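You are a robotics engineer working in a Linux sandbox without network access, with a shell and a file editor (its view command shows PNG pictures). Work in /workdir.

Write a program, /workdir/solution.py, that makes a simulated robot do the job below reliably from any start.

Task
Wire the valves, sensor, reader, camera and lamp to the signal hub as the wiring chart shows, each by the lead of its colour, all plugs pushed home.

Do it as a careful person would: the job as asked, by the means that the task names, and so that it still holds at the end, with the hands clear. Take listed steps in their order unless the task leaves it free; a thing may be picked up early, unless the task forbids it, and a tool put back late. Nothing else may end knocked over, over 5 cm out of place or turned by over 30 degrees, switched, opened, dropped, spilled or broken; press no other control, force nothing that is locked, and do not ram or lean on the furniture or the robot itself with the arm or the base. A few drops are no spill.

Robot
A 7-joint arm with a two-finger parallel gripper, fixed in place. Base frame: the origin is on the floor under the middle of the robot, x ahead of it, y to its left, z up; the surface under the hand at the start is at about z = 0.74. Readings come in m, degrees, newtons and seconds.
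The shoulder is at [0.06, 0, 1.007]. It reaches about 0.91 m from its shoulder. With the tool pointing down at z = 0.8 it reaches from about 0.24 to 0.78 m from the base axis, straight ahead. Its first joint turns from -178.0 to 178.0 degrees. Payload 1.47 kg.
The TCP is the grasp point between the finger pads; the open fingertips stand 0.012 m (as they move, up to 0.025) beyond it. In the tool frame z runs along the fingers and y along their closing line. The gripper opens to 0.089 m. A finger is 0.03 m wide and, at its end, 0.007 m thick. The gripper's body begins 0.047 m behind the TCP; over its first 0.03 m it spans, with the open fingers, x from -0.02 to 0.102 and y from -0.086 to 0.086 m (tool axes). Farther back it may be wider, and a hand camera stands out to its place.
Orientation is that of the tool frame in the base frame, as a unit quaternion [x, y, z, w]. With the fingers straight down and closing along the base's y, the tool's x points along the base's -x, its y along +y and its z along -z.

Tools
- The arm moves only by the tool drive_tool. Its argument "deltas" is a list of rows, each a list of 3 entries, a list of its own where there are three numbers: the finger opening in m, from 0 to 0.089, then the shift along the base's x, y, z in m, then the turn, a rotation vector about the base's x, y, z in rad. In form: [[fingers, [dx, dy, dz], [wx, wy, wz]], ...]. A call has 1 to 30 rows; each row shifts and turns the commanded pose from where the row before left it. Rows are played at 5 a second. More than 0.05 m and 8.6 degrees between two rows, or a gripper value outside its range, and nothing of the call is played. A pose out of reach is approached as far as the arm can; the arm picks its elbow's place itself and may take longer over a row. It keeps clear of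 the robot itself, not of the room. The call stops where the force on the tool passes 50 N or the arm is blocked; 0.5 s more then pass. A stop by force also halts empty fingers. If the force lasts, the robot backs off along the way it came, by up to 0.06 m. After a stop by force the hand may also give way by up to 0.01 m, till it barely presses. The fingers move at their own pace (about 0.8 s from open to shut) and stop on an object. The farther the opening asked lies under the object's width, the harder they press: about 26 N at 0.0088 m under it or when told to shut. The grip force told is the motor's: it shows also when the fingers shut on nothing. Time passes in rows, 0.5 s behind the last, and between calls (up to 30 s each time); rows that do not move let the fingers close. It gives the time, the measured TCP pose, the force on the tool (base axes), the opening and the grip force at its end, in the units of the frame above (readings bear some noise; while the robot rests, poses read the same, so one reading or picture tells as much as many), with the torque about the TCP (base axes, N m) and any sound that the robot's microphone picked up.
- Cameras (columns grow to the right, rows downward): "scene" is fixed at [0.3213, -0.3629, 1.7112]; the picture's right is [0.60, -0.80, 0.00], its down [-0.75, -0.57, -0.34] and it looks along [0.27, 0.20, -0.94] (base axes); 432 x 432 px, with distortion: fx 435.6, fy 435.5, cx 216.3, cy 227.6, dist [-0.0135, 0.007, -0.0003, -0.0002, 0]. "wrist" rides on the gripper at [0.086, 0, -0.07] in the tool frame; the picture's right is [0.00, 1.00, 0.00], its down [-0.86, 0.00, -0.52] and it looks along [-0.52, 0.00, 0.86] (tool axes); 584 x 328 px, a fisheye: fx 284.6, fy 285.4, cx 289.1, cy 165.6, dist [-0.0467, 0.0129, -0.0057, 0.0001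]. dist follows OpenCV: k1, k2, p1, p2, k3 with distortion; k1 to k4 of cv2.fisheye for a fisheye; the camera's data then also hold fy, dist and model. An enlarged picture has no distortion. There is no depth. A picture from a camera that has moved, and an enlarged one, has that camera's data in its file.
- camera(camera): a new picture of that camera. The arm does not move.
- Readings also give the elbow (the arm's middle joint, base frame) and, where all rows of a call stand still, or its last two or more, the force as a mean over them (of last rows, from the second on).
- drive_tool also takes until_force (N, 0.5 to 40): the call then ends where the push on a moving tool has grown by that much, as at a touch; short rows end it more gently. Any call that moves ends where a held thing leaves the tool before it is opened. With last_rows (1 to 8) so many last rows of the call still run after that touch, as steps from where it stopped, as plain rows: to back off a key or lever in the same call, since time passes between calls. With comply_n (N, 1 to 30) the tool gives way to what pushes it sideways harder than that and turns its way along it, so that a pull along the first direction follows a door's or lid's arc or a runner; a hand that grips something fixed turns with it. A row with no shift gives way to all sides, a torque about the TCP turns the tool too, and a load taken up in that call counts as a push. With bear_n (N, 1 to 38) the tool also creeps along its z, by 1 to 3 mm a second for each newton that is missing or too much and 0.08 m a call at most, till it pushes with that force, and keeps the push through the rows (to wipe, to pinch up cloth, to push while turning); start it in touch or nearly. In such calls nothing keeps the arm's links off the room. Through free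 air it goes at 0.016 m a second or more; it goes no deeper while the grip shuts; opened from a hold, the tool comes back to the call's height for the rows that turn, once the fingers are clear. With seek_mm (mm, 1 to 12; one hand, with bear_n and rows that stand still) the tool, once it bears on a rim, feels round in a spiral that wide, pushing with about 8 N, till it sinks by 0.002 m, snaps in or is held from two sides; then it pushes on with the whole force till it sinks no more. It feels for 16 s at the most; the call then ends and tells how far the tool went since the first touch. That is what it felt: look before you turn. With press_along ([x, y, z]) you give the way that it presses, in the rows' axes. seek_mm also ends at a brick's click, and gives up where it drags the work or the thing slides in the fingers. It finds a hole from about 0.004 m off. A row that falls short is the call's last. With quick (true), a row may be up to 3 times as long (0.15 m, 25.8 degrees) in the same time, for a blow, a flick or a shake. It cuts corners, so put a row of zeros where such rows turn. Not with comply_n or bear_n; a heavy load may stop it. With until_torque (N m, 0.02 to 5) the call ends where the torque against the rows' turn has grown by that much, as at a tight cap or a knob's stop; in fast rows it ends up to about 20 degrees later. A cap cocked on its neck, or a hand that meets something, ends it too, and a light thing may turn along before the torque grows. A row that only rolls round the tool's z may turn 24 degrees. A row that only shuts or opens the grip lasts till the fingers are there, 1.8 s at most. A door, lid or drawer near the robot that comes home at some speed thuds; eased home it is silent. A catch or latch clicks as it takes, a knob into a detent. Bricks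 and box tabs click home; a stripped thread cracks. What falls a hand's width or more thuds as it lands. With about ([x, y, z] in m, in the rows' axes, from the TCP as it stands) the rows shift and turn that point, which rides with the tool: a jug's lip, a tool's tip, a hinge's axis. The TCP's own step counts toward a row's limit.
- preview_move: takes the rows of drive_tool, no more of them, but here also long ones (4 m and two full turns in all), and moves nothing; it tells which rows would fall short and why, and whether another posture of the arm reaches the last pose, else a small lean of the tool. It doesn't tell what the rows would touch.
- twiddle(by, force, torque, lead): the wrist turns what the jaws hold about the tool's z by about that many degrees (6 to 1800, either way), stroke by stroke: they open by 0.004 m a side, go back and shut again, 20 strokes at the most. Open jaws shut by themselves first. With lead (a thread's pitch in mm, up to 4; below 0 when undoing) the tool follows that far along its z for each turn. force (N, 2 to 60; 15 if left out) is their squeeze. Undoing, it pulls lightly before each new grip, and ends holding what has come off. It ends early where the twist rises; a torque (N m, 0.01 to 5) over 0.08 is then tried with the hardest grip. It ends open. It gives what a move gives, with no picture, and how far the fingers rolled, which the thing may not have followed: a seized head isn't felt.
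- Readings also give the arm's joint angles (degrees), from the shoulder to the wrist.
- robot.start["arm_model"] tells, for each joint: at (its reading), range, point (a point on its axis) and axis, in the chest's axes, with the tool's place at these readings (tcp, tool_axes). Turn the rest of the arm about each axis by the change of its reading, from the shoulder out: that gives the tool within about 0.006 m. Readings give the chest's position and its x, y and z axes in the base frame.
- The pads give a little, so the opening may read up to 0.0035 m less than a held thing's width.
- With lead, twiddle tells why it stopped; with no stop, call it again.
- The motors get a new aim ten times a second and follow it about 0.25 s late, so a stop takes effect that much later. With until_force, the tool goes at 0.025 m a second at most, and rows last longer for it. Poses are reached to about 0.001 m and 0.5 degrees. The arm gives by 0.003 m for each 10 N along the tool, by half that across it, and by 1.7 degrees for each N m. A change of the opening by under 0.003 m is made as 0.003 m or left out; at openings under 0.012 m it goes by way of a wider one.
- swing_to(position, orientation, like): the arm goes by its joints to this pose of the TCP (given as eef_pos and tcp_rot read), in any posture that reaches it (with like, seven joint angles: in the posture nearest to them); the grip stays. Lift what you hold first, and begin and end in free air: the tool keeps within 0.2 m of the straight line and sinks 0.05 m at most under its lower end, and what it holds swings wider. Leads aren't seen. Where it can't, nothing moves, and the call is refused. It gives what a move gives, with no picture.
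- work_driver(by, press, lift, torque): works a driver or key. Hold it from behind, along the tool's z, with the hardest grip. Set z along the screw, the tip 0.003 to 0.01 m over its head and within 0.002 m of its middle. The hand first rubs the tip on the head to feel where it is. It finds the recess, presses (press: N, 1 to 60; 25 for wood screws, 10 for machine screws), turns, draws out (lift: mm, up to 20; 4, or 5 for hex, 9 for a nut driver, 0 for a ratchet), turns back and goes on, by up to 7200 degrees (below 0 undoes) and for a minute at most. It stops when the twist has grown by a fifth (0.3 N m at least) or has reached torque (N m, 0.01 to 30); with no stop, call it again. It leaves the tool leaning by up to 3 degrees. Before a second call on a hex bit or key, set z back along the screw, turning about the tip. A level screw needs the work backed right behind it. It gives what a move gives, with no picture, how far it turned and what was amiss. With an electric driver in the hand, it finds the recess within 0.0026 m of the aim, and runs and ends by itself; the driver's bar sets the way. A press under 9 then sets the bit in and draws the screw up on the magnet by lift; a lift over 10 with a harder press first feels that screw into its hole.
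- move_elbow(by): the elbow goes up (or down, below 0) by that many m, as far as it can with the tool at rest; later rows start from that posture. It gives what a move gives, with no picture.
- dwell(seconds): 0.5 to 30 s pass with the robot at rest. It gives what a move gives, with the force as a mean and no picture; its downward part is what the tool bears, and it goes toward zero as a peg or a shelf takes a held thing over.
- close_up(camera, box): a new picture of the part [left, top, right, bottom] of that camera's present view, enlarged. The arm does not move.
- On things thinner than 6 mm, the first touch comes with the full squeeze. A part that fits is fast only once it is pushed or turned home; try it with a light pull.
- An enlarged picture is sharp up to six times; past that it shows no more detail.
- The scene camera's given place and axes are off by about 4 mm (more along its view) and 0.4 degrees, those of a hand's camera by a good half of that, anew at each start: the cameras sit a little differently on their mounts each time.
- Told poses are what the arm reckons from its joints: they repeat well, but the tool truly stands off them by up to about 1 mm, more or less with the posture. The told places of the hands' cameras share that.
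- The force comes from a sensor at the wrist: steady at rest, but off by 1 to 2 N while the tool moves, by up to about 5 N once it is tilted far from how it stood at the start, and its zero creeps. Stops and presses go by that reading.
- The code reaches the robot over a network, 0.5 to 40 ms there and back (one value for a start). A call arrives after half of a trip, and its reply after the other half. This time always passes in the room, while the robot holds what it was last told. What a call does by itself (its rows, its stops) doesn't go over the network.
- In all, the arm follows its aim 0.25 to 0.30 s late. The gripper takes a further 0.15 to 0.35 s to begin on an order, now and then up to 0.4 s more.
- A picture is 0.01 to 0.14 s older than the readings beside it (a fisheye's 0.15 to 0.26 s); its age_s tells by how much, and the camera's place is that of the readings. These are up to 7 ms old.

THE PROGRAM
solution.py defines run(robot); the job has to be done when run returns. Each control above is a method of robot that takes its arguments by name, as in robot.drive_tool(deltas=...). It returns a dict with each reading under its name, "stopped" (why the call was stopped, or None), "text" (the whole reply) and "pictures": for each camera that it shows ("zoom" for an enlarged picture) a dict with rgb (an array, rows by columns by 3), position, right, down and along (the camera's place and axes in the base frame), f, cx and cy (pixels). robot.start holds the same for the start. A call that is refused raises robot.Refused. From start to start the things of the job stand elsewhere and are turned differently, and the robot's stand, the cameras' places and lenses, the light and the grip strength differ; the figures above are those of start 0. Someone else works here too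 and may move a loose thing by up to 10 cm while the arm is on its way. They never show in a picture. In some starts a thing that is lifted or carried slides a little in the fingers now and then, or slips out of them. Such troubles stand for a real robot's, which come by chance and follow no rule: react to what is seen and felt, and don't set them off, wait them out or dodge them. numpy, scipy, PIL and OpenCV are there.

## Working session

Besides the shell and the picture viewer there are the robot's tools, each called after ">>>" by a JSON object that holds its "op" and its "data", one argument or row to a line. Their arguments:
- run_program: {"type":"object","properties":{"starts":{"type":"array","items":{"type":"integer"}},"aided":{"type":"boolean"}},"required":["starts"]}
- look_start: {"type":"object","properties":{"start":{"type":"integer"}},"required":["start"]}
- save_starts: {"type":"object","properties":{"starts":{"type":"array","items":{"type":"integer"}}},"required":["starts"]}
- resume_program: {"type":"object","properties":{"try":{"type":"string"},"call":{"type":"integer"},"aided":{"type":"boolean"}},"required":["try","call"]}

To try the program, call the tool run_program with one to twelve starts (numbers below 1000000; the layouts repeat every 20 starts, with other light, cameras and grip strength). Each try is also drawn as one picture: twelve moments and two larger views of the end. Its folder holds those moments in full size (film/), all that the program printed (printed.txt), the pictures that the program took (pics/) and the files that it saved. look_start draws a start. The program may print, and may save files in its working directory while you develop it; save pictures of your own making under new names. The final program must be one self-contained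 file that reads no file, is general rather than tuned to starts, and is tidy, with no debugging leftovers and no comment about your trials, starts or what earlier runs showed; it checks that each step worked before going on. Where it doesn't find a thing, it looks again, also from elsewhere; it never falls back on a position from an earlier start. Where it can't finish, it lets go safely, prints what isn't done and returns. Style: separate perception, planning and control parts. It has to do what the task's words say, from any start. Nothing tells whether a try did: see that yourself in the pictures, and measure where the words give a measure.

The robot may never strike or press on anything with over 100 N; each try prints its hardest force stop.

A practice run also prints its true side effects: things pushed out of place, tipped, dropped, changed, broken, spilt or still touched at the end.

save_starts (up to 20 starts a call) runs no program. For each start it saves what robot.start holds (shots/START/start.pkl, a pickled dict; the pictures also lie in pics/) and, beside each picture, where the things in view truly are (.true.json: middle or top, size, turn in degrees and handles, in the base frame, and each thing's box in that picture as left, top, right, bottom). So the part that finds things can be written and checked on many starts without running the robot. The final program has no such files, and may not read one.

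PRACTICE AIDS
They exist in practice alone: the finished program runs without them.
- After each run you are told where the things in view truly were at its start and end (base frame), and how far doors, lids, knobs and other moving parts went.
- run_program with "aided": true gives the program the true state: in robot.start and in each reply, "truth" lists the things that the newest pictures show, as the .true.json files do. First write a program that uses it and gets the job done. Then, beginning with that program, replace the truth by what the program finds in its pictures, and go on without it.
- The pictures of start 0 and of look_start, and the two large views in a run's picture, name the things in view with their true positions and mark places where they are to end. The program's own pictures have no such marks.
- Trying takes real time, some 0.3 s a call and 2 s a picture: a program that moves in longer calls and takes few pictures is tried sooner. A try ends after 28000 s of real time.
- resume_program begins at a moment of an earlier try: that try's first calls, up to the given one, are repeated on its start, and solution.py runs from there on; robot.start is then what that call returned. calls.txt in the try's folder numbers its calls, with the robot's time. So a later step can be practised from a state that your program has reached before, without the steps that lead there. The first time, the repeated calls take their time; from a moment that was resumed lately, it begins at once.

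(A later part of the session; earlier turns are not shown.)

```bash
cd /workdir && cat src/50_plan.py src/55_order.py
```

```text
# ======================================================================================
# Planning: postures and grips
# ======================================================================================

ELBOW_RIGHT = (-85, 65, 85, 120, -80, 55, -130)
ELBOW_LEFT = (85, 65, -85, 120, 80, 55, 130)
TWIST_LIMIT = 27.0
OVER_TABLE = 0.0018
OVER_CORDS = 0.0048
HALF_WAY_UP = 0.009
HANGING = 0.011
BEST_LEAN = 17.0
BODY_GRIPS = (0.0195, 0.025, 0.030, 0.035)
TOW_GRIPS = (0.004, 0.012, 0.020, 0.028, 0.037, 0.049, 0.055)
GAPS = (0.006, 0.0035, 0.0018)
RELEASE_GAP = 0.008


@dataclass
class Grip:
    """The tool's pose around a plug, the opening to come down with, the thickness that the fingers
    should shut on, and how bad the choice is."""
    tool: np.ndarray
    opening: float
    thickness: float
    cost: float

    @property
    def on_boot(self):
        return self.thickness < BODY_HEIGHT


def block(low, high, step):
    return grid(*[np.linspace(a, b, int(np.ceil((b - a) / step)) + 1) for a, b in zip(low, high)])


@functools.cache
def gripper_points(opening):
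    """Points that fill the gripper, in the tool's frame."""
    inner = opening / 2
    half = np.vstack([
        block((-FINGER_HALF_WIDTH, inner, 0.016), (FINGER_HALF_WIDTH, inner + 0.007, FINGER_REACH), 0.005),
        block((-FINGER_HALF_WIDTH, inner, -0.015), (FINGER_HALF_WIDTH, inner + 0.012, 0.016), 0.007),
        block((-0.012, inner, -0.030), (0.012, inner + 0.026, -0.015), 0.013),
        block((-0.020, 0.0, -0.047), (0.020, 0.065, -0.030), 0.02),
        block((-0.028, 0.0, -0.120), (0.028, 0.050, -0.047), 0.028),
        block((-0.058, 0.0, -0.120), (-0.030, 0.018, -0.080), 0.02),
        block((0.070, 0.0, -0.100), (0.107, 0.045, -0.067), 0.04)])
    return np.vstack([half, half * [1, -1, 1]])


def plug_boxes(pose, width):
    """A plug as obstacles, each a frame with a low and a high corner."""
    half, boot = BODY_HEIGHT / 2, BOOT_RADII[0] - 0.001
    return [(pose, (-BODY_LENGTH, -width / 2, -half), (0.0, width / 2, half)),
            (pose, (-PLUG_LENGTH, -boot, -boot), (-BODY_LENGTH, boot, boot))]


def rail_boxes(rail, but=None):
    """The housings, what may stand on the devices, the chart behind them and the plugs that are in."""
    floor = rail.pose @ shift(z=-SOCKET_HEIGHT)
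    low, high = rail.ends
    boxes = [(floor, (0.0, low - 0.02, 0.0), (0.2, high + 0.02, HOUSING_HEIGHT)),
             (floor, (0.065, low, 0.0), (0.3, high, 0.2))]
    boxes += [(socket.pose, (0.008, -0.035, 0.0), (0.1, 0.035, 0.125)) for socket in rail.devices]
    for socket in rail.sockets:
        if socket.filled and socket is not but:
            boxes += plug_boxes(socket.pose, socket.kind.width)
    return boxes


def least_distance(points, boxes):
    """How near points come to the obstacles, below zero where they are inside one."""
    least, middle = np.inf, frame(points.mean(0))
    for pose, low, high in boxes:
        if distance(pose, middle) < 0.15 + np.linalg.norm(np.subtract(high, low)):
            local = apply(invert(pose), points)
            least = min(least, np.maximum(low - local, local - high).max(1).min())
    return least


def clearance(tool, opening, boxes):
    return least_distance(apply(tool, gripper_points(round(opening, 4))), boxes)


def least_lean(point):
    """The lean that the arm needs to get the tool out to a place."""
    return float(np.interp(np.hypot(point[0], point[1]), (0.75, 0.84), (0.0, 20.0)))


def in_reach(tool):
    outward = np.degrees(np.arcsin(tool[:2, 2] @ tool[:2, 3] / np.linalg.norm(tool[:2, 3])))
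    return np.linalg.norm(tool[:2, 3]) < 0.755 + 0.0045 * outward


def room_to_turn(posture, tools):
    """How many degrees the last joint has to spare at the worst of these poses."""
    twists = [wrapped(bearing(tool[:3, 3]) - yaw_of(tool @ turn("z", 90)) + 90) for tool in tools]
    return TWIST_LIMIT + (min(twists) if posture is ELBOW_RIGHT else -max(twists))


def choose_posture(tools, present):
    """The side for the elbow that leaves the last joint room for all these poses."""
    if present is not None and room_to_turn(present, tools) > 5:
        return present
    return max((ELBOW_RIGHT, ELBOW_LEFT), key=lambda posture: room_to_turn(posture, tools))


def tool_around(plug, floor, back, lean, side=0.0):
    """The tool with its fingertips on both sides of a plug, their middle this far back from its front,
    their lowest corner no lower than floor."""
    underside = apply(plug, [-min(back, BODY_LENGTH), 0, 0])[2] - BODY_HEIGHT / 2
    height = max(floor, underside + 0.0005) + FINGER_HALF_WIDTH * np.sin(np.radians(lean)) - plug[2, 3]
    return flattened(plug) @ shift(-back, side, height) @ leaning(lean) @ shift(z=-FINGER_REACH)


def contact_share(tool, plug):
    """How much of the flat of the plug's side the pads cover."""
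    flat = BODY_HEIGHT / 2 - BODY_ROUNDING
    side = block((BODY_ROUNDING - BODY_LENGTH, 0, -flat), (-BODY_ROUNDING, 0, flat), 0.001)
    local = apply(invert(tool) @ plug, side)
    return float(np.mean((np.abs(local[:, 0]) < FINGER_HALF_WIDTH) & (local[:, 2] < FINGER_REACH - 0.001)))


def thickness_at(back, width):
    """What the fingers shut on when their middle is this far back from a plug's front."""
    on_boot = back - FINGER_HALF_WIDTH - BODY_LENGTH
    return width if on_boot < 0 else 2 * float(np.interp(on_boot, (0, BOOT_LENGTH), BOOT_RADII))


def seated_grip(plug, lead):
    """The grip on a plug that is in a socket."""
    tool = tool_around(plug, plug[2, 3] - BODY_HEIGHT / 2 + OVER_TABLE, 0.021, BEST_LEAN)
    return Grip(tool, lead.kind.width + RELEASE_GAP, lead.kind.width, 0.0)


class Surroundings:
    """A step's plug and what is around it: solid things as boxes, cords as clutter in the maps."""

    def __init__(self, step, rail, boxes, maps):
        self.step, self.plug, self.lead, self.rail, self.boxes = step, step.plug, step.lead, rail, boxes
        ground = level((*self.plug[:2, 3], rail.table), yaw_of(self.plug))
        points = grid(np.arange(-0.085, 0.025, 0.002), np.arange(-0.032, 0.0321, 0.001), np.arange(0.002, 0.045, 0.002))
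        x, y, z = points.T
        parts = np.array_split(apply(ground, points), 4)
        clutter = {colour: np.concatenate([clutter_at(maps, part, [colour]) for part in parts]) for colour in COLOURS}
        clutter[self.lead.colour] *= np.abs(y) > np.where(x > -BODY_LENGTH - 0.004, self.lead.kind.width / 2, 0.005) + 0.003
        above = (x > -0.055) & (x < 0.0) & (np.abs(y) < self.lead.kind.width / 2 + 0.013) & (z > HANGING)
        self.hanging = {colour: min(amount[above].sum() / 40, 1.0) for colour, amount in clutter.items()}
        clutter = np.max(list(clutter.values()), axis=0)
        self.points, self.clutter = points[clutter > 0.1], clutter[clutter > 0.1]

    def cords(self, back, lean, right, left):
        """How much cord lies on the table, and how much hangs above it, where the fingers come down
        between right and left of the plug's axis; each from 0 to 1."""
        x, y, z = self.points.T
        swept = (np.abs(x + back + z * np.tan(np.radians(lean))) < FINGER_HALF_WIDTH + 0.002) & (y > -right) & (y < left)
        return (min(self.clutter[swept & (z < 0.003)].sum() / 12, 1.0),
                min(self.clutter[swept & (z > HANGING)].sum() / 40, 1.0))

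    def grips(self, back, lean):
        """The ways to come down around the plug at one place and lean. What was tried before costs more."""
        thickness = thickness_at(back, self.step.width)
        heights = (HALF_WAY_UP,) if self.step.on_side and thickness == BODY_HEIGHT else (OVER_TABLE, OVER_CORDS)
        for left, right, height in itertools.product(GAPS, GAPS, heights):
            tool = tool_around(self.plug, self.rail.table + height, back, lean, (left - right) / 2)
            opening = thickness + left + right
            room = clearance(tool, opening, self.boxes)
            if room > 0.0 and in_reach(tool):
                lying, hanging = self.cords(back, lean, *(thickness / 2 + gap + 0.007 for gap in (right, left)))
                tried = sum(np.exp(-distance(tool, grip.tool) / 0.01) for grip in self.step.socket.grips)
                cost = (0.0005 / min(left, right, room + 0.0005) + 0.0001 / max(left, right) + 1.5 * hanging
                        + (0.8 if height == OVER_TABLE else 0.1) * lying + 0.5 * tried)
                yield Grip(tool, opening, thickness, cost)


def plan_grip(around):
    """The best grip by which a plug can be taken and pushed into its socket, or None."""
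    plug, socket, grips = around.plug, around.step.socket, []
    fixed = rail_boxes(around.rail, but=socket)
    for back, lean in itertools.product(BODY_GRIPS, (5, 10, 15, 20, 25)):
        tool = tool_around(plug, around.rail.table + OVER_TABLE, back, lean)
        seated = socket.pose @ invert(plug) @ tool
        if (not in_reach(seated) or room_to_turn(choose_posture([tool, seated], None), [tool, seated]) < 0
                or clearance(seated, around.lead.kind.width + RELEASE_GAP, fixed) < 0.002):
            continue
        for grip in around.grips(back, lean):
            share = contact_share(grip.tool, plug)
            grip.cost += 1.2 * max(0.5 - share, 0.0) + 0.015 * abs(lean - BEST_LEAN)
            if share > 0.15:
                grips.append(grip)
    return min(grips, key=lambda grip: grip.cost, default=None)


def plan_tow(around):
    """The best grip for dragging a plug out into the open, by its body or its boot, or None."""
    grips = []
    for back, lean in itertools.product(TOW_GRIPS, (0, 7, 14)):
        for grip in around.grips(back, lean):
            corner = apply(grip.tool, (-FINGER_HALF_WIDTH, 0.0, FINGER_REACH))[2] - around.plug[2, 3]
            grip.cost += 0.15 + 60 * max(corner + 0.002, 0.0) if grip.on_boot else 0.0
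            if grip.on_boot or contact_share(grip.tool, around.plug) > 0.12:
                grips.append(grip)
    return min(grips, key=lambda grip: grip.cost, default=None)


# ======================================================================================
# Planning: the order of the plugs
# ======================================================================================

LIKELY_COVERED = 0.25
TIPPING = 45.0


def bend_between(seated, other):
    """Where the middle of a cord lies, seen from above, when its plugs have two poses: it makes a V."""
    first, second = (apply(pose, (-PLUG_LENGTH, 0.0, 0.0))[:2] for pose in (seated, other))
    span = np.linalg.norm(second - first) + 1e-6
    away = (second - first)[::-1] * [-1, 1] / span
    away *= -np.sign(away @ seated[:2, 0])
    return (first + second) / 2 + away * np.sqrt(max(CORD_LEG ** 2 - span ** 2 / 4, 0.0))


def hanging_cord(seated, drift):
    """Points along a plug in a socket and its cord, which drifts aside at an angle, and how unsure each is."""
    t = np.linspace(0, 1, 30)[:, None]
    cord = 2 * t * (1 - t) * [-0.05, 0.0, 0.0] + t ** 2 * apply(turn("z", drift), (-CORD_LEG, 0.0, 0.0))
    points = np.vstack([np.outer(np.linspace(0, -PLUG_LENGTH, 8), [1, 0, 0]), cord - [PLUG_LENGTH, 0, 0]])
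    return apply(seated, points), 0.002 + 0.08 * np.append(np.zeros(8), np.linalg.norm(cord, axis=1))


def cord_from(socket, lead, loose=None):
    """The cord that hangs from a socket while the lead's other plug lies loose at a pose, or else is in too."""
    other = next(end.pose for end in lead.sockets if end is not socket) if loose is None else loose
    bend = apply(invert(socket.pose @ shift(-PLUG_LENGTH)), (*bend_between(socket.pose, other), 0.0))
    limit = 90 if loose is None else 18
    return hanging_cord(socket.pose, np.clip(bearing(-bend), -limit, limit))


def present_cords(leads):
    """The cord that hangs from each filled socket, by lead and socket."""
    return {(lead, socket): cord_from(socket, lead, next(iter(lead.last_seen), None))
            for lead in leads for socket in lead.sockets if socket.filled}


def cover(cords, plug, width):
    """How likely cords are to be in the way of the fingers at a plug, or to be lifted with it."""
    chances = [0.0]
    for points, spread in cords:
        x, y, _ = apply(invert(flattened(plug)), points).T
        beside = ndtr(-np.maximum(np.abs(x + 0.025) - 0.021, np.abs(y) - width / 2 - 0.012) / spread)
        behind = ndtr((0.008 - np.abs(y)) / spread) * ramp(x, -0.12, -0.06) * (x < 0)
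        chances.append(np.max(beside + 0.25 * behind))
    return float(max(chances))


def worst_cover(leads, step, hanging):
    """The lead and the filled socket whose cord most likely hangs over a step's plug, or None.
    hanging tells how much of each colour was seen there."""
    chances = {(lead, socket): cover([cord], step.plug, step.lead.kind.width) + 0.5 * hanging.get(lead.colour, 0.0)
               - distance(socket.pose, step.plug) for (lead, socket), cord in present_cords(leads).items()}
    worst = max(chances, key=chances.get, default=None)
    return worst if worst and chances[worst] > 0.15 else None


def crosses(cords, start, end):
    """Whether the straight way of a plug between two poses meets any of the cords."""
    way = [frame(share * (end[:3, 3] - start[:3, 3])) @ start for share in np.linspace(0.3, 1.0, 6)]
    return any(cover(cords, plug, 0.0) > 0.4 for plug in way)


def awkwardness(plug, socket):
    """How near the last joint comes to its stop on the way from a plug to a socket, from 0 to 1."""
    tools = [flattened(plug) @ leaning(BEST_LEAN), socket.pose @ leaning(BEST_LEAN)]
    return float(ramp(room_to_turn(choose_posture(tools, None), tools), 12.0, -8.0))


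def steps_of(leads, rail):
    """What is left to do. A lead's left plug belongs to its left socket."""
    return [Step(lead, plug, socket) for lead in leads for plug, socket in
            zip(sorted(lead.last_seen, key=lambda plug: -rail.along(plug)), lead.open_sockets)]


class Plan:
    """Steps in the order in which the fewest cords come to hang over loose plugs, and the cost of that order."""

    def __init__(self, steps, hand_place):
        self.mates = {a: b for a, b in itertools.permutations(steps, 2) if a.lead is b.lead}
        self.cords, self.harm, self.rest = map(functools.cache, (self.cords, self.harm, self.rest))

        def urge(option):
            cost, (first, *_) = option
            return cost + 0.05 * distance(first.plug, hand_place) + 0.3 * first.socket.setbacks

        self.cost, self.steps = min((self.starting(step, frozenset(steps)) for step in steps), key=urge, default=(0.0, ()))

    def is_first(self, step, left):
        return self.mates.get(step) in left

    def cords(self, step, first):
        """The lead's cords after a step, which may be the first or the second for that lead."""
        if first:
            return [cord_from(step.socket, step.lead, self.mates[step].plug)]
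        return [cord_from(socket, step.lead) for socket in step.lead.sockets]

    def lying(self, step, first):
        """How a plug lies at its turn: a lead's second plug swings round when the first is carried off."""
        if first or step not in self.mates:
            return step.plug
        middle = apply(step.plug, (-BODY_LENGTH / 2, 0.0, 0.0))
        bend = bend_between(self.mates[step].socket.pose, step.plug)
        swing = wrapped(bearing(middle[:2] - bend) - yaw_of(step.plug))
        return level(middle, yaw_of(step.plug) + 0.75 * swing) @ shift(BODY_LENGTH / 2)

    def harm(self, step, first, other, other_first):
        """How likely a step is to cover another step's plug, and what that and a hemmed in socket cost."""
        cords, width = self.cords(step, first), other.lead.kind.width
        chance = cover(cords, self.lying(other, other_first), width)
        cost = min(chance, LIKELY_COVERED) + 0.1 * chance
        if other.lead is step.lead:
            return chance, cost + 0.6 * awkwardness(self.lying(other, other_first), other.socket)
        return chance, cost + 0.08 * cover(cords, other.socket.pose @ shift(-0.03), width)

    def harms(self, step, left):
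        return {other: self.harm(step, self.is_first(step, left), other, self.is_first(other, left)) for other in left}

    def starting(self, step, steps):
        """The cost and the order of the best way to do some steps that begins with one of them."""
        left = steps - {step}
        cost, order = self.rest(left)
        return sum(cost for _, cost in self.harms(step, left).values()) + 0.98 * cost, (step, *order)

    def rest(self, steps):
        return min((self.starting(step, steps) for step in steps), key=lambda option: option[0], default=(0.0, ()))

    def threatened(self):
        """The step whose plug has to be moved aside before the first is done, or None."""
        chances = {other: chance - 0.3 * other.socket.tows - 0.1 * other.socket.setbacks
                   for other, (chance, _) in self.harms(self.steps[0], frozenset(self.steps[1:])).items()}
        worst = max(chances, key=chances.get, default=None)
        return worst if worst and chances[worst] > LIKELY_COVERED else None

    def next_cords(self):
        return self.cords(self.steps[0], self.steps[0] in self.mates)


def roll_for(step, grip, posture):
    """The roll with which a plug is laid down: one that lay on its side is tipped towards the elbow, to fall flat."""
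    return turn("x", TIPPING * (step.on_side and not grip.on_boot) * (1 if posture is ELBOW_RIGHT else -1))


def plan_spot(step, others, grip, cords, boxes, table_map, posture):
    """Where to lay a step's plug down: near by, with room for the fingers on both sides, out of the way
    of some cords, and so that it and the other steps cover each other least. It will point away from
    its own cord's middle."""
    lead, rail = step.lead, table_map.rail
    hold = roll_for(step, grip, posture) @ invert(flattened(step.plug)) @ grip.tool
    bend = apply(step.plug, (-PLUG_LENGTH - CORD_LEG, 0.0, 0.0))
    foreign = [colour for colour in COLOURS if colour != lead.colour]
    under = block((-0.045, -0.011, 0.0), (0.012, 0.011, 0.0), 0.003)
    beside = block((-0.040, -0.024, 0.0), (0.0, 0.024, 0.0), 0.003)
    seated = [socket for socket in lead.sockets if socket.filled and socket is not step.socket]
    mate = next((other.plug for other in others if other.lead is lead),
                next(socket.pose for socket in lead.sockets if socket is not step.socket))
    side = 1 if step.socket is lead.sockets[0] else -1

    def cost_of(spot):
        clutter = sum(clutter_at([table_map], apply(spot, zone), foreign, 0.3).mean() for zone in (under, beside))
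        covered = cover(cords, spot, lead.kind.width + 0.008)
        own = [hanging_cord(spot, 0.0)] + [cord_from(socket, lead, spot) for socket in seated]
        covering = sum(cover(own, other.plug, other.lead.kind.width) for other in others)
        move = (invert(step.plug) @ spot)[:2, 3]
        crossed = side * (rail.along(spot) - rail.along(mate)) < 0
        return (4 * clutter + 2 * covered + covering + awkwardness(spot, step.socket) + crossed
                + 3 * np.linalg.norm(move) + 3 * max(-move[0], 0.0) + (np.linalg.norm(move) < 0.015))

    def feasible(spot):
        tool = spot @ hold
        return (distance(spot, mate) < 0.3 and in_reach(tool) and room_to_turn(posture, [tool]) > 0
                and clearance(tool, grip.opening, boxes) > 0.001
                and least_distance(apply(spot, np.vstack([under, beside])), boxes) > 0.005)

    places = grid(np.arange(-0.04, -0.17, -0.02), rail.along(step.plug) + np.arange(-0.12, 0.121, 0.006),
                  [BODY_HEIGHT / 2 - SOCKET_HEIGHT])
    best = []
    for spot in sorted((level(place, bearing(place - bend)) for place in apply(rail.pose, places)), key=cost_of):
        if len(best) < 12 and all(distance(spot, other) > 0.015 for other in best) and feasible(spot):
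            best.append(spot)
    if not best:
        raise Trouble(f"there is no free place for the {lead.colour} plug")
    return min(best, key=lambda spot: cost_of(spot) + 3 * Plan([Step(lead, spot, step.socket), *others], spot).cost)
```

```bash
cd /workdir && cat src/62_look.py src/70_job.py
```

```text
# ======================================================================================
# Control: looking
# ======================================================================================

SCAN_PLACES = ((-0.11, -0.24), (-0.11, 0.0), (-0.11, 0.22), (-0.06, 0.11), (-0.06, -0.12), (-0.2, -0.36),
               (-0.24, -0.14), (-0.24, 0.14), (-0.2, 0.36), (-0.05, 0.34), (-0.05, -0.36))
FAINT_PLUG = 0.5


def survey(hand, offset):
    """Find the sockets, calibrate the camera on them and read the chart. Gives the rail and the leads.
    offset shifts the places from which it looks."""
    hand.opening, hand.mount_error, hand.balance = WIDE_OPEN, np.zeros(6), np.ones(3)
    for across in (-0.04, 0.12, -0.16):
        hand.travel(hand.viewpoint((0.70, across + offset, TABLE_GUESS + SOCKET_HEIGHT), 0.34, 25, 0))
        face = find_hub(hand.look())
        if face is not None:
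            break
    else:
        raise Trouble("the hub was not found")

    def look_at(place, span, lean, yaw, radius):
        point = apply(face, place)
        hand.travel(hand.viewpoint(point + [0.0, offset, 0.0], span, lean, yaw_of(face) + yaw, rise=6.0))
        return hand.look_closely(point, radius)

    chart = look_at((0.14, 0.0, 0.15), 0.46, 45, 0, 0.23)
    views = [look_at((0.0, across, 0.0), span, lean, yaw, 0.15) for across, span, lean, yaw in (
        (0.0, 0.32, 44, 0), (0.0, 0.22, 28, 0), (0.0, 0.30, 3, 0), (0.0, 0.27, 28, -32), (0.23, 0.25, 33, 0),
        (-0.23, 0.25, 33, 0), (0.0, 0.27, 28, 35))]
    _, face, places, _ = calibrate(views, face, HUB_PLACES)
    face = face @ shift(y=places.mean())
    places = list(places - places.mean())
    for pose, _ in itertools.chain(*(scan_face(view, face) for view in views)):
        place = (invert(face) @ pose)[1, 3]
        if np.abs(np.subtract(places, place)).min() > 0.02:
            places.append(place)
    hand.mount_error, face, places, kinds = calibrate(views, face, places)
    hand.balance = white_balance(views[1], face)
    sockets = [Socket(face @ shift(y=place), kind) for place, kind in zip(places, kinds)]
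    rail = Rail(face, sockets[:len(HUB_PLACES)], [socket for socket in sockets[len(HUB_PLACES):] if socket.kind])
    for number, socket in enumerate(rail.hub, 1):
        socket.name = f"hub {number}"
    chart.pose = chart.told @ nudge(hand.mount_error)
    chart.rgb *= hand.balance
    rows = read_chart(chart, rail)
    if len(rows) != len(rail.hub) or len(rows) > len(rail.devices):
        raise Trouble("the chart's rows and the devices' sockets do not tally")
    leads = match_chart(rows, rail, views)
    rail.devices = [socket for socket in rail.devices if any(socket in lead.sockets for lead in leads)]
    return rail, leads


class Lookout:
    """Takes the camera to what has to be seen, and keeps track of the loose plugs."""

    def __init__(self, hand, rail, leads):
        self.hand, self.rail, self.leads = hand, rail, leads

    def look_down(self, point):
        """Map the table around a point, from as steeply above as the arm can, and note the plugs on it."""
        point = (min(point[0], self.rail.pose[0, 3] - 0.05), point[1], self.rail.table)
        self.hand.opening = 0.03
        self.hand.travel(self.hand.viewpoint(point, 0.27, least_lean(point), bearing(point), rise=12.0))
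        table_map = TableMap(self.hand.look(), self.rail)
        for lead in self.leads:
            lead.note(table_map.loose_plugs(lead))
        return table_map

    def look_into_doubts(self, lead, table_map):
        """Enlarge what may be a lead's missing plug. Notes it if it is, and gives what still shows only faintly."""
        doubts = []
        for _, pose in [entry for entry in table_map.sightings(lead) if lead.is_new(entry[1])][:2]:
            if lead.missing:
                closer = TableMap(self.hand.look_closely(pose[:3, 3], 0.065), self.rail)
                lead.note(closer.loose_plugs(lead))
                doubts += [(score, lead, pose) for score, pose in closer.sightings(lead) if score > FAINT_PLUG]
        return doubts

    def scan_table(self):
        """Look over the table from one place after another until no loose plug is missing.
        At last the best of the faint sightings have to do."""
        doubts = []
        for place in SCAN_PLACES:
            if any(lead.missing for lead in self.leads):
                table_map = self.look_down(apply(self.rail.pose, (*place, 0.0)))
                for lead in self.leads:
                    doubts += self.look_into_doubts(lead, table_map) if lead.missing else []
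        for _, lead, pose in sorted(doubts, key=lambda doubt: -doubt[0]):
            if lead.missing and lead.is_new(pose):
                lead.note([pose])

    def views_of(self, step):
        """Enlarged pictures of a lying plug from above, from aside and from behind. Setbacks vary the places."""
        hand, tries = self.hand, step.socket.setbacks
        middle = apply(step.plug, (-0.03, 0.0, 0.0))
        lean = max(least_lean(middle), 12.0)
        behind = frame((0.0, 0.0, 0.075)) @ tool_around(step.plug, self.rail.table, 0.02, lean)
        if not in_reach(behind) or clearance(behind, hand.opening, rail_boxes(self.rail)) < 0.005:
            behind = hand.viewpoint(middle, 0.2, lean, bearing(middle), rise=6.0)
        posture = choose_posture([behind, step.socket.pose @ leaning(lean)], hand.posture)
        hand.take_posture(posture if room_to_turn(posture, [behind]) > 0 else choose_posture([behind], hand.posture))
        aside = np.array([0.0, np.copysign(0.1, middle[1]) * (-1) ** tries, 0.0])
        views = []
        for tool in (hand.viewpoint(middle - aside, 0.22, lean, bearing(middle - aside), rise=12.0),
                     hand.viewpoint(middle + 0.15 * (tries % 3) * aside, 0.25, least_lean(middle), bearing(middle), rise=14.0),
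                     behind):
            hand.travel(tool)
            views.append(hand.look_closely(middle, 0.065))
        return [views[1], views[0], views[2]]

    def inspect(self, step):
        """Measure a step's plug, and give its surroundings."""
        rail, lead, views = self.rail, step.lead, self.views_of(step)
        maps = [TableMap(view, rail) for view in views]
        nearby = [pose for _, pose in maps[0].sightings(lead)
                  if lead.nearest(pose) is step.plug and apart(pose, step.plug) < 0.03]
        guess = max([*nearby[:1], step.plug], key=lambda pose: fit_plug(views[:1], pose, lead, ON_TABLE)[1])
        plug, share = fit_lying_plug(views, guess, lead, rail)
        if share < 0.4:
            if not nearby:
                lead.forget(step.plug)
            lead.note([pose for pose in maps[0].loose_plugs(lead) if apart(pose, step.plug) > SAME_PLUG])
            raise Trouble(f"the {lead.colour} plug is not where it seemed to be")
        lead.forget(step.plug)
        step.on_side, boxes = lies_on_side(plug), rail_boxes(rail)
        step.plug = plug = flattened(plug) if step.on_side else plug
        for other in self.leads:
            found = [pose for pose in maps[0].loose_plugs(other) if apart(pose, plug) > SAME_PLUG]
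            other.note([plug] + found if other is lead else found)
            for pose in other.last_seen:
                if pose is not plug:
                    pose = fit_plug(views[:1], pose, other, ON_TABLE)[0] if apart(pose, plug) < 0.06 else pose
                    boxes += plug_boxes(pose, other.kind.width)
        return Surroundings(step, rail, boxes, maps)

    def plug_at(self, lead, socket):
        """The pose of the lead's plug in a socket, seen from above or else from behind. None where none shows."""
        hand, middle = self.hand, apply(socket.pose, (-0.02, 0.0, 0.0))
        for tool in (hand.viewpoint(middle, 0.22, least_lean(middle * 1.04) + 2, self.rail.yaw, rise=14.0),
                     frame((-0.01, 0.0, 0.07)) @ tool_around(socket.pose, 0.0, 0.02, BEST_LEAN)):
            hand.travel(tool)
            plug, share = fit_seated_plug(hand.look_closely(middle, 0.04), socket.pose, lead)
            if share > 0.55:
                return plug
        return None


# ======================================================================================
# The job
# ======================================================================================

ROUNDS = 4
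MOVES_PER_ROUND = 40
SETBACKS_PER_ROUND = 3
TOW_COST = 0.9
UNPLUG_COST = 1.45
HOME_GAP = 0.003
CREEP = 0.0022


class Wiring:
    """Plugs the leads in, one end after the other, and sees that they stay in."""

    def __init__(self, hand, rail, leads):
        self.hand, self.rail, self.leads = hand, rail, leads
        self.lookout = Lookout(hand, rail, leads)

    # ---- moves ----

    def handling(self, lead, *tools):
        self.hand.take_posture(choose_posture(tools, self.hand.posture))
        return Handling(self.hand, self.rail, lead)

    def plug_in(self, step, grip):
        """Take a loose plug and push it into its socket."""
        step.socket.grips.append(grip)
        with self.handling(step.lead, grip.tool, step.socket.pose @ invert(step.plug) @ grip.tool) as handling:
            handling.take(step.plug, grip)
            step.lead.forget(step.plug)
            handling.carry(step.socket)
            snapped = handling.insert(step.socket)
        self.confirm(step.lead, step.socket, snapped)

    def tow(self, around, grip, table_map, cords_to_come=()):
        """Move a loose plug to where it is easier to take."""
        step, cords = around.step, list(present_cords(self.leads).values())
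        others = [other for other in steps_of(self.leads, self.rail) if other.plug is not step.plug]
        step.socket.tows += 1
        step.socket.grips.append(grip)
        posture = choose_posture([grip.tool], self.hand.posture)
        spot = plan_spot(step, others, grip, [*cords, *cords_to_come], around.boxes, table_map, posture)
        with self.handling(step.lead, grip.tool) as handling:
            handling.take(step.plug, grip)
            step.lead.forget(step.plug)
            if grip.on_boot:
                handling.draw_back()
            height = CARRY_HEIGHT if crosses(cords, step.plug, spot) else TOW_HEIGHT
            handling.lay(spot @ roll_for(step, grip, posture), height)

    def unplug(self, lead, socket, table_map):
        """Pull a plug out again and lay it aside, because its cord hangs over another."""
        others, grip = steps_of(self.leads, self.rail), seated_grip(socket.pose, lead)
        cords = [cord for (owner, _), cord in present_cords(self.leads).items() if owner is not lead]
        boxes = rail_boxes(self.rail, but=socket)
        for other in others:
            boxes += plug_boxes(other.plug, other.lead.kind.width)
        socket.unplugs += 1
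        spot = plan_spot(Step(lead, socket.pose, socket), others, grip, cords, boxes, table_map,
                         choose_posture([grip.tool], self.hand.posture))
        with self.handling(lead, grip.tool) as handling:
            handling.take(socket.pose, grip)
            socket.filled = socket.home = False
            handling.withdraw()
            handling.lay(spot, CARRY_HEIGHT)

    def reseat(self, lead, socket, plug):
        """Pull out a plug that does not sit right and push it in anew."""
        grip = seated_grip(plug, lead)
        with self.handling(lead, grip.tool) as handling:
            handling.take(plug, grip)
            socket.filled = socket.home = False
            handling.withdraw()
            snapped = handling.insert(socket)
        self.confirm(lead, socket, snapped)

    # ---- checks ----

    def confirm(self, lead, socket, snapped):
        """See that a plug which was just pushed in is home, and note how it sits."""
        socket.filled, socket.home_gap = True, 0.0
        plug = self.lookout.plug_at(lead, socket)
        socket.filled = plug is not None
        socket.home = socket.filled and socket.gap(plug) < HOME_GAP * (1.0 if snapped else 0.5)
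        if not socket.home:
            raise Trouble(f"the {lead.colour} plug does not show home in {socket.name}")
        socket.home_gap = socket.gap(plug)

    def check(self, lead, socket):
        """See whether a socket's plug is home, and put it right if it has crept out. True where it was home."""
        plug = self.lookout.plug_at(lead, socket)
        socket.filled = plug is not None
        socket.home = socket.filled and socket.gap(plug) < socket.home_gap + CREEP
        if socket.filled and not socket.home:
            self.reseat(lead, socket, plug)
            return False
        return socket.home

    def audit(self, wanted):
        """Check the wanted sockets from right to left. True where all their plugs were home."""
        pairs = [(lead, socket) for lead in self.leads for socket in lead.sockets if wanted(lead, socket)]
        pairs.sort(key=lambda pair: self.rail.along(pair[1].pose))
        return all([attempt(self.check, lead, socket) for lead, socket in pairs])

    # ---- choices ----

    def serve(self, step, table_map):
        """Plug a step's plug in, or clear the way for that, whichever promises more."""
        socket, options = step.socket, []
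        around = attempt(self.lookout.inspect, step)
        blocker = worst_cover(self.leads, step, around.hanging if around else {})
        if around:
            if not step.on_side and (grip := plan_grip(around)):
                options.append((grip.cost, self.plug_in, (step, grip)))
            if grip := plan_tow(around):
                options.append((grip.cost + TOW_COST + 0.4 * socket.tows, self.tow, (around, grip, table_map)))
        elif step.lead.nearest(step.plug) is not step.plug:
            raise Trouble(f"the {step.lead.colour} plug has to be looked at anew")
        elif not blocker:
            step.lead.forget(step.plug)
        if blocker and (around or socket.setbacks):
            cost = UNPLUG_COST + 0.5 * blocker[1].unplugs - 0.1 * socket.setbacks
            options.append((cost, self.unplug, (*blocker, table_map)))
        if not options:
            raise Trouble(f"the {step.lead.colour} plug cannot be taken as it lies")
        _, move, arguments = min(options, key=lambda option: option[0])
        move(*arguments)

    def make_way(self, step, table_map, cords_to_come):
        """Move a plug from under where cords are going to hang."""
        around = self.lookout.inspect(step)
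        grip = plan_tow(around)
        if grip is None or grip.cost > UNPLUG_COST:
            raise Trouble(f"there is no room to move the {step.lead.colour} plug aside")
        self.tow(around, grip, table_map, cords_to_come)

    def steps(self, patience):
        return [step for step in steps_of(self.leads, self.rail) if step.socket.setbacks < patience]

    def advance(self, patience):
        """Plan, look where the plan begins and plan again until the two agree; then make one move."""
        table_map = looked_at = None
        for _ in range(3):
            plan = Plan(self.steps(patience), self.hand.pose)
            step = plan.threatened() or plan.steps[0]
            if table_map and apart(step.plug, looked_at) < 0.06:
                break
            looked_at, table_map = step.plug, self.lookout.look_down(step.plug[:3, 3])
        step.plug = step.lead.nearest(step.plug)
        try:
            if step is plan.steps[0]:
                self.serve(step, table_map)
            else:
                self.make_way(step, table_map, plan.next_cords())
        except Trouble:
            step.socket.setbacks += 1
            raise

    def work_round(self, patience):
        """Make moves until no plug is left that has had fewer setbacks than patience allows."""
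        missing = 0
        for _ in range(MOVES_PER_ROUND):
            if self.hand.heard("pop"):
                self.audit(lambda _, socket: socket.filled)
            if sum(lead.missing for lead in self.leads) > missing:
                attempt(self.lookout.scan_table)
                self.audit(lambda lead, socket: lead.missing and not socket.filled)
            missing = sum(lead.missing for lead in self.leads)
            if not self.steps(patience):
                return
            attempt(self.advance, patience)

    def run(self):
        for number in range(1, ROUNDS + 1):
            self.work_round(number * SETBACKS_PER_ROUND)
            if self.audit(lambda *_: True):
                return


def run(robot):
    hand = Hand(robot)
    found = next(filter(None, (attempt(survey, hand, offset) for offset in (0.0, 0.03, -0.03, 0.06))), None)
    if found is None:
        print("Not done: the sockets and the chart could not be made out, so nothing is wired.")
    else:
        rail, leads = found
        Wiring(hand, rail, leads).run()
        missing = [f"the {lead.colour} plug into {socket.name}" for lead in leads for socket in lead.sockets if not socket.home]
        print(f"Not done: {', '.join(missing)}." if missing else "All plugs are home.")
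    attempt(hand.retire)
```

```bash
cd /workdir && cat src/40_plugs.py src/10_view.py
```

```text
# ======================================================================================
# Perception: the plugs
# ======================================================================================

MAP_STEP = 0.001
CLEAR_PLUG = 0.72
FINGERS_RISE = 0.11
SHADED_RIM = 0.0001
RISES = (0.005, 0.010, 0.016, 0.024, 0.032, 0.040)


def freedom(shifts, turns):
    """How far a plug may be from a guess, along and about its own axes, as the columns of a matrix."""
    return np.diag([*shifts, *np.radians(turns)])


ON_TABLE = freedom((0.004, 0.004, 0.0), (0.0, 0.0, 10.0))
ON_CORDS = freedom((0.004, 0.004, 0.004), (4.0, 6.0, 10.0))
IN_SOCKET = freedom((0.004, 0.001, 0.0005), (1.0, 3.0, 3.0))


@functools.cache
def plug_parts(width):
    """A plug's body, boot and first bit of cord, each as points whose convex hull it is."""
    a, b = grid(*[np.linspace(0, np.pi / 2, 6)] * 2).T
    corner = BODY_ROUNDING * np.stack([np.cos(a) * np.cos(b), np.cos(a) * np.sin(b), np.sin(a)], -1)
    core = np.array([BODY_LENGTH, width, BODY_HEIGHT]) / 2 - BODY_ROUNDING - SHADED_RIM
    body = (grid(*[(-1, 1)] * 3)[:, None] * (core + corner)).reshape(-1, 3) - [BODY_LENGTH / 2, 0, 0]
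    angles = np.linspace(0, 2 * np.pi, 24, endpoint=False)

    def ring(back, radius):
        return np.stack([np.full_like(angles, -back), radius * np.cos(angles), radius * np.sin(angles)], -1)

    boot = np.vstack([ring(BODY_LENGTH, BOOT_RADII[0]), ring(PLUG_LENGTH, BOOT_RADII[1])])
    return body, boot, np.vstack([ring(PLUG_LENGTH, CORD_RADIUS), ring(PLUG_LENGTH + 0.008, CORD_RADIUS)])


def distinct(sightings):
    """The clearest of each heap of sightings, which are (score, pose); the clearest of all comes first."""
    kept = []
    for score, pose in sorted(sightings, key=lambda sighting: -sighting[0]):
        if all(apart(pose, other) > SAME_PLUG for _, other in kept):
            kept.append((score, pose))
    return kept


class TableMap:
    """A view laid flat on the table, at the height of a lying plug's axis, and the colours in it."""

    def __init__(self, view, rail):
        self.view, self.rail = view, rail
        self.sightings = functools.cache(self.sightings)
        self.plane = rail.pose @ shift(z=BODY_HEIGHT / 2 - SOCKET_HEIGHT)
        self.camera = (invert(self.plane) @ view.pose)[:3, 3]
        self.corner = np.array([self.camera[1] + 0.35, 0.08])
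        across, ahead = (self.corner[i] - np.arange(0, size, MAP_STEP) for i, size in enumerate((0.7, 0.52)))
        y, x = np.meshgrid(across, ahead)
        pixels = view.project(apply(self.plane, np.stack([x, y, np.zeros_like(x)], -1)))
        low, high = rail.ends
        housings = (x > -0.007) & (y > low - 0.03) & (y < high + 0.03)
        rise = (pixels[..., 1] - view.centre[1]) / view.focal[1]
        self.seen = np.float32(view.shows(pixels) & ~housings & (rise < FINGERS_RISE))
        rgb = sample(view.rgb, pixels)
        table = np.median(rgb[self.seen > 0], axis=0) + 1
        self.rgb = rgb * (table.mean() / table)
        self.likeness = {name: like * self.seen for name, like in colour_likeness(self.rgb, 0.06 / MAP_STEP).items()}

    def cords(self):
        """The likenesses, but with black only in thin lines, which shadows do not make."""
        grey = self.rgb.mean(-1)
        thin = ramp(grey / (cv2.morphologyEx(grey, cv2.MORPH_CLOSE, disc(9)) + 1), 0.72, 0.55)
        return {**self.likeness, "black": cv2.morphologyEx(thin * self.likeness["black"], cv2.MORPH_OPEN, disc(3))}

    def cells(self, points):
        """Where in the map points show, as (column, row)."""
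        local = apply(invert(self.plane), points)
        flat = self.camera + (local - self.camera) * self.camera[2] / (self.camera[2] - local[..., 2:])
        return (self.corner - flat[..., [1, 0]]) / MAP_STEP

    def pose_at(self, cell, yaw):
        y, x = self.corner - np.asarray(cell) * MAP_STEP
        return self.plane @ level((x, y, 0.0), yaw)

    def pattern(self, cell, yaw, width, radius=42):
        """Weights for a plug with its body's middle at a cell: positive on it, negative around it."""
        pose = self.pose_at(cell, yaw) @ shift(BODY_LENGTH / 2)
        body, boot, cord = masks = np.zeros((3, 2 * radius + 1, 2 * radius + 1), np.uint8)
        for mask, part in zip(masks, plug_parts(width)):
            corners = np.int32(16 * (self.cells(apply(pose, part)) - cell + radius))
            cv2.fillConvexPoly(mask, cv2.convexHull(corners), 1, shift=4)
        whole = body | boot | cord
        inside = cv2.erode(whole, disc(3)) * (1.0 + 2.0 * (1 - body))
        around = cv2.dilate(body | boot, disc(11)) & ~cv2.dilate(whole, disc(3))
        return np.float32(inside / inside.sum() - around / around.sum())

    def find_plugs(self, colour, width):
        """The plugs of a colour as (score, pose), the clearest first. Other cords may lie over them."""
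        crossing = cv2.dilate(np.max([self.cords[other] for other in COLOURS if other != colour], axis=0), disc(3))
        like = self.likeness[colour]
        like = np.maximum(like, crossing * cv2.morphologyEx(like, cv2.MORPH_CLOSE, disc(9)))
        labels, _ = ndimage.label(cv2.morphologyEx(np.uint8(like > 0.4), cv2.MORPH_OPEN, disc(9)))
        padded = np.pad(like, 60)
        found = []
        for rows, columns in ndimage.find_objects(labels):
            if max(rows.stop - rows.start, columns.stop - columns.start) > 110:
                continue
            middle = np.array([columns.start + columns.stop, rows.start + rows.stop]) // 2
            patch = padded[rows.start + 8:rows.stop + 112, columns.start + 8:columns.stop + 112]
            yaws = np.arange(-180, 180, 6)
            scores = np.array([cv2.matchTemplate(patch, self.pattern(middle, yaw, width), cv2.TM_CCORR) for yaw in yaws])
            best = scores.max(0)
            for row, column in np.argwhere((best == cv2.dilate(best, disc(11))) & (best > 0.45)):
                cell = (columns.start - 10 + column, rows.start - 10 + row)
                pose = self.pose_at(cell, yaws[scores[:, row, column].argmax()])
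                found.append((best[row, column], pose @ shift(BODY_LENGTH / 2)))
        return distinct(found)

    def confirmed(self, lead, score, pose):
        """A sighting; a faint one counts as clear if a plug's outline fits it."""
        if score < CLEAR_PLUG:
            fitted, share = fit_plug([self.view], pose, lead, ON_TABLE)
            if share > 0.45:
                return CLEAR_PLUG, fitted
        return score, pose

    def sightings(self, lead):
        """What looks like a lead's plugs, as (score, pose), but for those that are in a socket."""
        seated = [self.pose_at(self.cells(apply(socket.pose, (-BODY_LENGTH / 2, 0.0, 0.0))), 0.0) @ shift(BODY_LENGTH / 2)
                  for socket in lead.sockets if socket.filled]
        found = self.find_plugs(lead.colour, lead.kind.width) if lead.open_sockets else []
        return distinct([self.confirmed(lead, score, pose) for score, pose in found
                         if all(apart(pose, other) > 0.018 for other in seated)])

    def loose_plugs(self, lead):
        return [pose for score, pose in self.sightings(lead) if score >= CLEAR_PLUG]


def outline(view, pose, width):
    """Points of the plug, in its own frame, that lie on its outline in a view, and the normals there."""
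    parts = plug_parts(width)
    flats = [np.float32(view.project(apply(pose, part))) for part in parts]
    hulls = [cv2.convexHull(flat, returnPoints=False)[:, 0] for flat in flats]
    spacing = 0.0007 * view.scale(pose)
    points, normals = [], []
    for i in (0, 1):
        ring = np.append(hulls[i], hulls[i][0])
        lengths = np.append(0, np.cumsum(np.linalg.norm(np.diff(flats[i][ring], axis=0), axis=1)))
        marks = np.arange(0, lengths[-1], spacing)
        spots, pixels = (np.stack([np.interp(marks, lengths, axis) for axis in data[ring].T], -1)
                         for data in (parts[i], flats[i]))
        tangents = np.roll(pixels, -1, 0) - np.roll(pixels, 1, 0)
        clear = [all(cv2.pointPolygonTest(flats[j][hulls[j]], tuple(pixel), True) < -spacing
                     for j in range(3) if j != i) for pixel in pixels]
        points.append(spots[clear])
        normals.append((tangents[:, ::-1] * [1, -1] / np.linalg.norm(tangents, axis=1)[:, None])[clear])
    return np.vstack(points), np.vstack(normals)


def find_edges(view, colour, pixels, normals, reach):
    """Along each normal, the strongest edge within reach pixels at which the colour ends, and its strength."""
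    steps = np.arange(-np.ceil(reach) - 3, np.ceil(reach) + 3.1, 0.5)
    profiles = sample(view.smooth, pixels[:, None] + normals[:, None] * steps[:, None])
    slope = np.gradient(np.sqrt(profiles), axis=1)[:, 6:-6]
    size = np.linalg.norm(slope, axis=2)
    brighter = slope.sum(2) > 0
    hues = hue_likeness(profiles)
    like = hues[colour] if colour in hues else 1 - np.max(list(hues.values()), axis=0)
    inside, outside = like[:, :-12], like[:, 12:]
    if colour in hues:
        strength = size * np.maximum(inside - outside, np.where(brighter, 0.05, 0.6 * inside))
    else:
        strength = size * inside * (np.where(brighter, 1.0, 0.5) + 2 * (1 - outside))
    best = np.clip(strength.argmax(1), 1, size.shape[1] - 2)
    before, peak, after = (size[np.arange(len(best)), best + i] for i in (-1, 0, 1))
    between = np.clip((after - before) / np.maximum(4 * peak - 2 * (before + after), 1e-6), -1, 1)
    offsets = steps[6:-6][best] + 0.5 * between
    return pixels + normals * offsets[:, None], strength.max(1) * view.shows(pixels)


def fit_plug(views, guess, lead, leeway, start=np.zeros(6)):
    """The plug's pose that fits its outline in the views, and the share of the outline that is borne out.
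    leeway is a freedom; start is where in it the search begins."""
    change = np.array(start, float)
    for reach in (0.003, 0.002, 0.0012, 0.0008, 0.0005, 0.0005):
        pose = guess @ nudge(leeway @ change)
        slopes, misses, trust = [], [], []
        for view in views:
            points, normals = outline(view, pose, lead.kind.width)
            scale = view.scale(pose)
            pixels = view.project(apply(pose, points))
            edges, strength = find_edges(view, lead.colour, pixels, normals, max(reach * scale, 1.5))
            moved = [view.project(apply(guess @ nudge(leeway @ (change + 0.01 * axis)), points)) for axis in np.eye(6)]
            slopes.append((((moved - pixels) * normals).sum(-1) / (0.01 * scale)).T)
            misses.append(((edges - pixels) * normals).sum(-1) / scale)
            trust.append(ramp(strength, 0.03, 0.2))
        slopes, misses, trust = map(np.concatenate, (slopes, misses, trust))
        step = np.zeros(6)
        for _ in range(6):
            tolerance = 0.3 * reach
            weights = trust / (1 + ((misses - slopes @ step) / tolerance) ** 2) / (3 * tolerance) ** 2
            normal = slopes.T @ (slopes * weights[:, None]) + np.eye(6)
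            step = np.linalg.solve(normal, slopes.T @ (weights * misses) - change)
        change += step
    return guess @ nudge(leeway @ change), float(np.mean(trust * (np.abs(misses - slopes @ step) < 0.0003)))


def best_fit(fits):
    """The fit that is borne out best; the first is the likeliest, and is given up only for a clearly better one."""
    best = max(fits, key=lambda fit: fit[1])
    return best if best[1] > 1.15 * fits[0][1] else fits[0]


def lies_on_side(plug):
    return abs(plug[2, 2]) < 0.5


def fit_lying_plug(views, guess, lead, rail):
    """fit_plug for a loose plug: flat on the table, unless the views agree that it lies on something or
    on its side. The guess is flat and comes from the first view."""
    fits = [fit_plug(views, guess, lead, ON_CORDS)]
    ray = views[0].pose[:3, 3] - guess[:3, 3]
    others = [frame(ray * rise / ray[2]) @ guess for rise in RISES] if fits[0][1] < 0.5 else []
    if lead.kind.keyed:
        others += [pose @ turn("x", 90) for pose in (flattened(fits[0][0]), *others[:2])]
    plug, share = best_fit(fits + [fit_plug(views, pose, lead, ON_CORDS) for pose in others])
    ends = apply(plug, [(0.0, 0.0, 0.0), (-BODY_LENGTH, 0.0, 0.0)])[:, 2] - BODY_HEIGHT / 2 - rail.table
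    if ends.max() > 0.0032 or lies_on_side(plug):
        return plug, share
    return fit_plug(views[-1:], rail.lying(plug), lead, ON_TABLE)


def fit_held_plug(view, guess, lead, touched):
    """fit_plug for a plug that may have slid or tipped between the fingers. One picture hardly tells how far
    away it is, so that stays as guessed; after its tip has touched a housing, its place lengthwise stays instead."""
    sight = invert(guess)[:3] @ view.pose[:, 3] + [BODY_LENGTH / 2, 0.0, 0.0]
    slant = 0.0 if touched else np.degrees(np.arctan2(sight[2], -sight[0]))
    leeway = freedom((0.0006, 0.001, 0.003), (0.3, 4.0, 0.3))
    leeway[:3] = turn("y", slant)[:3, :3] @ leeway[:3]
    leeway[2, 4] = -0.02 * leeway[4, 4]
    starts = [(0, 0, slip, 0, tip, 0) for slip, tip in itertools.product((0, -1, 1, -2, 2), (0, -3, 3))]
    return best_fit([fit_plug([view], guess, lead, leeway, start) for start in starts])


def fit_seated_plug(view, mouth, lead):
    """fit_plug for a plug in a socket, which may stand out of it."""
    fits = [fit_plug([view], mouth, lead, IN_SOCKET, (-out, 0, 0, 0, 0, 0)) for out in (0.0, 0.75, 1.5, 2.25)]
    return max(fits, key=lambda fit: fit[1])


def clutter_at(maps, points, colours, unseen=0.0):
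    """How surely something lies or hangs at each point: all maps that show it must show the same colour."""
    readings = []
    for table_map in maps:
        cells = table_map.cells(points)[None]
        likeness = np.array([sample(table_map.cords[colour], cells)[0] for colour in colours])
        readings.append(np.where(sample(table_map.seen, cells)[0] > 0.99, likeness, np.nan))
    return np.nan_to_num(np.fmin.reduce(readings), nan=unseen).max(0)


# ======================================================================================
# Perception: pictures
# ======================================================================================

class View:
    """A picture and the camera that took it. mount_error corrects the camera's told pose."""

    def __init__(self, picture, mount_error=np.zeros(6), balance=np.ones(3)):
        self.rgb = picture["rgb"].astype(np.float32) * np.float32(balance)
        axes = np.array([picture["right"], picture["down"], picture["along"]], float).T
        self.told = frame(picture["position"], Rotation.from_matrix(axes).as_matrix())
        self.pose = self.told @ nudge(mount_error)
        self.focal = np.array([picture["f"], picture.get("fy", picture["f"])], float)
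        self.centre = np.array([picture["cx"], picture["cy"]], float)
        self.fisheye = np.array(picture["dist"], float) if picture.get("model") == "fisheye" else None
        self.size = np.array(self.rgb.shape[1::-1])

    def smooth(self):
        return blur(self.rgb, 1.0)

    def scale(self, pose):
        """Pixels to a metre at a place."""
        return self.focal[0] / distance(self.pose, pose)

    def project(self, points, pose=None):
        pose = self.pose if pose is None else pose
        local = (np.asarray(points, float) - pose[:3, 3]) @ pose[:3, :3]
        if self.fisheye is None:
            return local[..., :2] / np.maximum(local[..., 2:], 1e-6) * self.focal + self.centre
        radius = np.hypot(local[..., 0], local[..., 1]) + 1e-12
        angle = np.arctan2(radius, local[..., 2])
        bent = angle * np.polyval([*self.fisheye[::-1], 1.0], np.minimum(angle, 1.3) ** 2)
        return local[..., :2] * (bent / radius)[..., None] * self.focal + self.centre

    def shows(self, pixels, margin=1.0):
        inside = ((pixels >= margin) & (pixels <= self.size - 1 - margin)).all(-1)
        if self.fisheye is not None:
            inside &= np.linalg.norm((pixels - self.centre) / self.focal, axis=-1) < 0.95
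        return inside

    def detail(self, plane, half_width, half_height):
        """Pixels to a metre on a patch of the y-z plane of a pose; none unless all of it shows."""
        corners = [(0.0, y * half_width, z * half_height) for y, z in ((1, 1), (1, -1), (-1, -1), (-1, 1))]
        pixels = self.project(apply(plane, corners))
        area = cv2.contourArea(np.float32(pixels)) * self.shows(pixels).all()
        return np.sqrt(area / (4 * half_width * half_height))

    def resample(self, plane, columns, rows):
        """The picture as it would look on the y-z plane of a pose, and which of its pixels are seen."""
        y, z = np.meshgrid(columns, rows)
        pixels = self.project(apply(plane, np.stack([np.zeros_like(y), y, z], -1)))
        return sample(self.rgb, pixels), self.shows(pixels)


def sample(image, pixels):
    pixels = np.asarray(pixels, np.float32)
    return cv2.remap(image, pixels[..., 0], pixels[..., 1], cv2.INTER_LINEAR, borderMode=cv2.BORDER_REPLICATE)


def blur(image, sigma):
    return cv2.GaussianBlur(image, (0, 0), sigma)


def disc(diameter):
    size = int(diameter) | 1
    return cv2.getStructuringElement(cv2.MORPH_ELLIPSE, (size, size))


def ramp(value, low, high):
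    return np.clip((value - low) / (high - low), 0.0, 1.0).astype(np.float32)


def hue_likeness(rgb):
    """For each bright colour, how much each pixel looks like it, from 0 to 1."""
    hue, saturation, value = cv2.split(cv2.cvtColor(np.float32(rgb) / 255, cv2.COLOR_RGB2HSV))
    vivid = ramp(saturation * value / (value + 0.04), 0.24, 0.40)
    return {name: vivid * ramp(np.abs((hue - centre + 180) % 360 - 180), 28.0, 18.0)
            for name, centre in HUES.items()}


def colour_likeness(rgb, span):
    """hue_likeness plus black: dark against what lies within span pixels, and cooler than a shadow."""
    likeness = hue_likeness(rgb)
    grey = rgb.mean(-1)
    window = np.ones((int(span) | 1,) * 2, np.uint8)
    ground = cv2.morphologyEx(blur(grey, 1.0), cv2.MORPH_CLOSE, window)
    cool = (rgb[..., 2] - rgb[..., 0]) / (grey + 10)
    dark = ramp(grey / (ground + 1) - 1.2 * np.clip(cool, -0.1, 0.2), 0.62, 0.42)
    likeness["black"] = dark * (1 - np.max(list(likeness.values()), axis=0))
    return likeness
```

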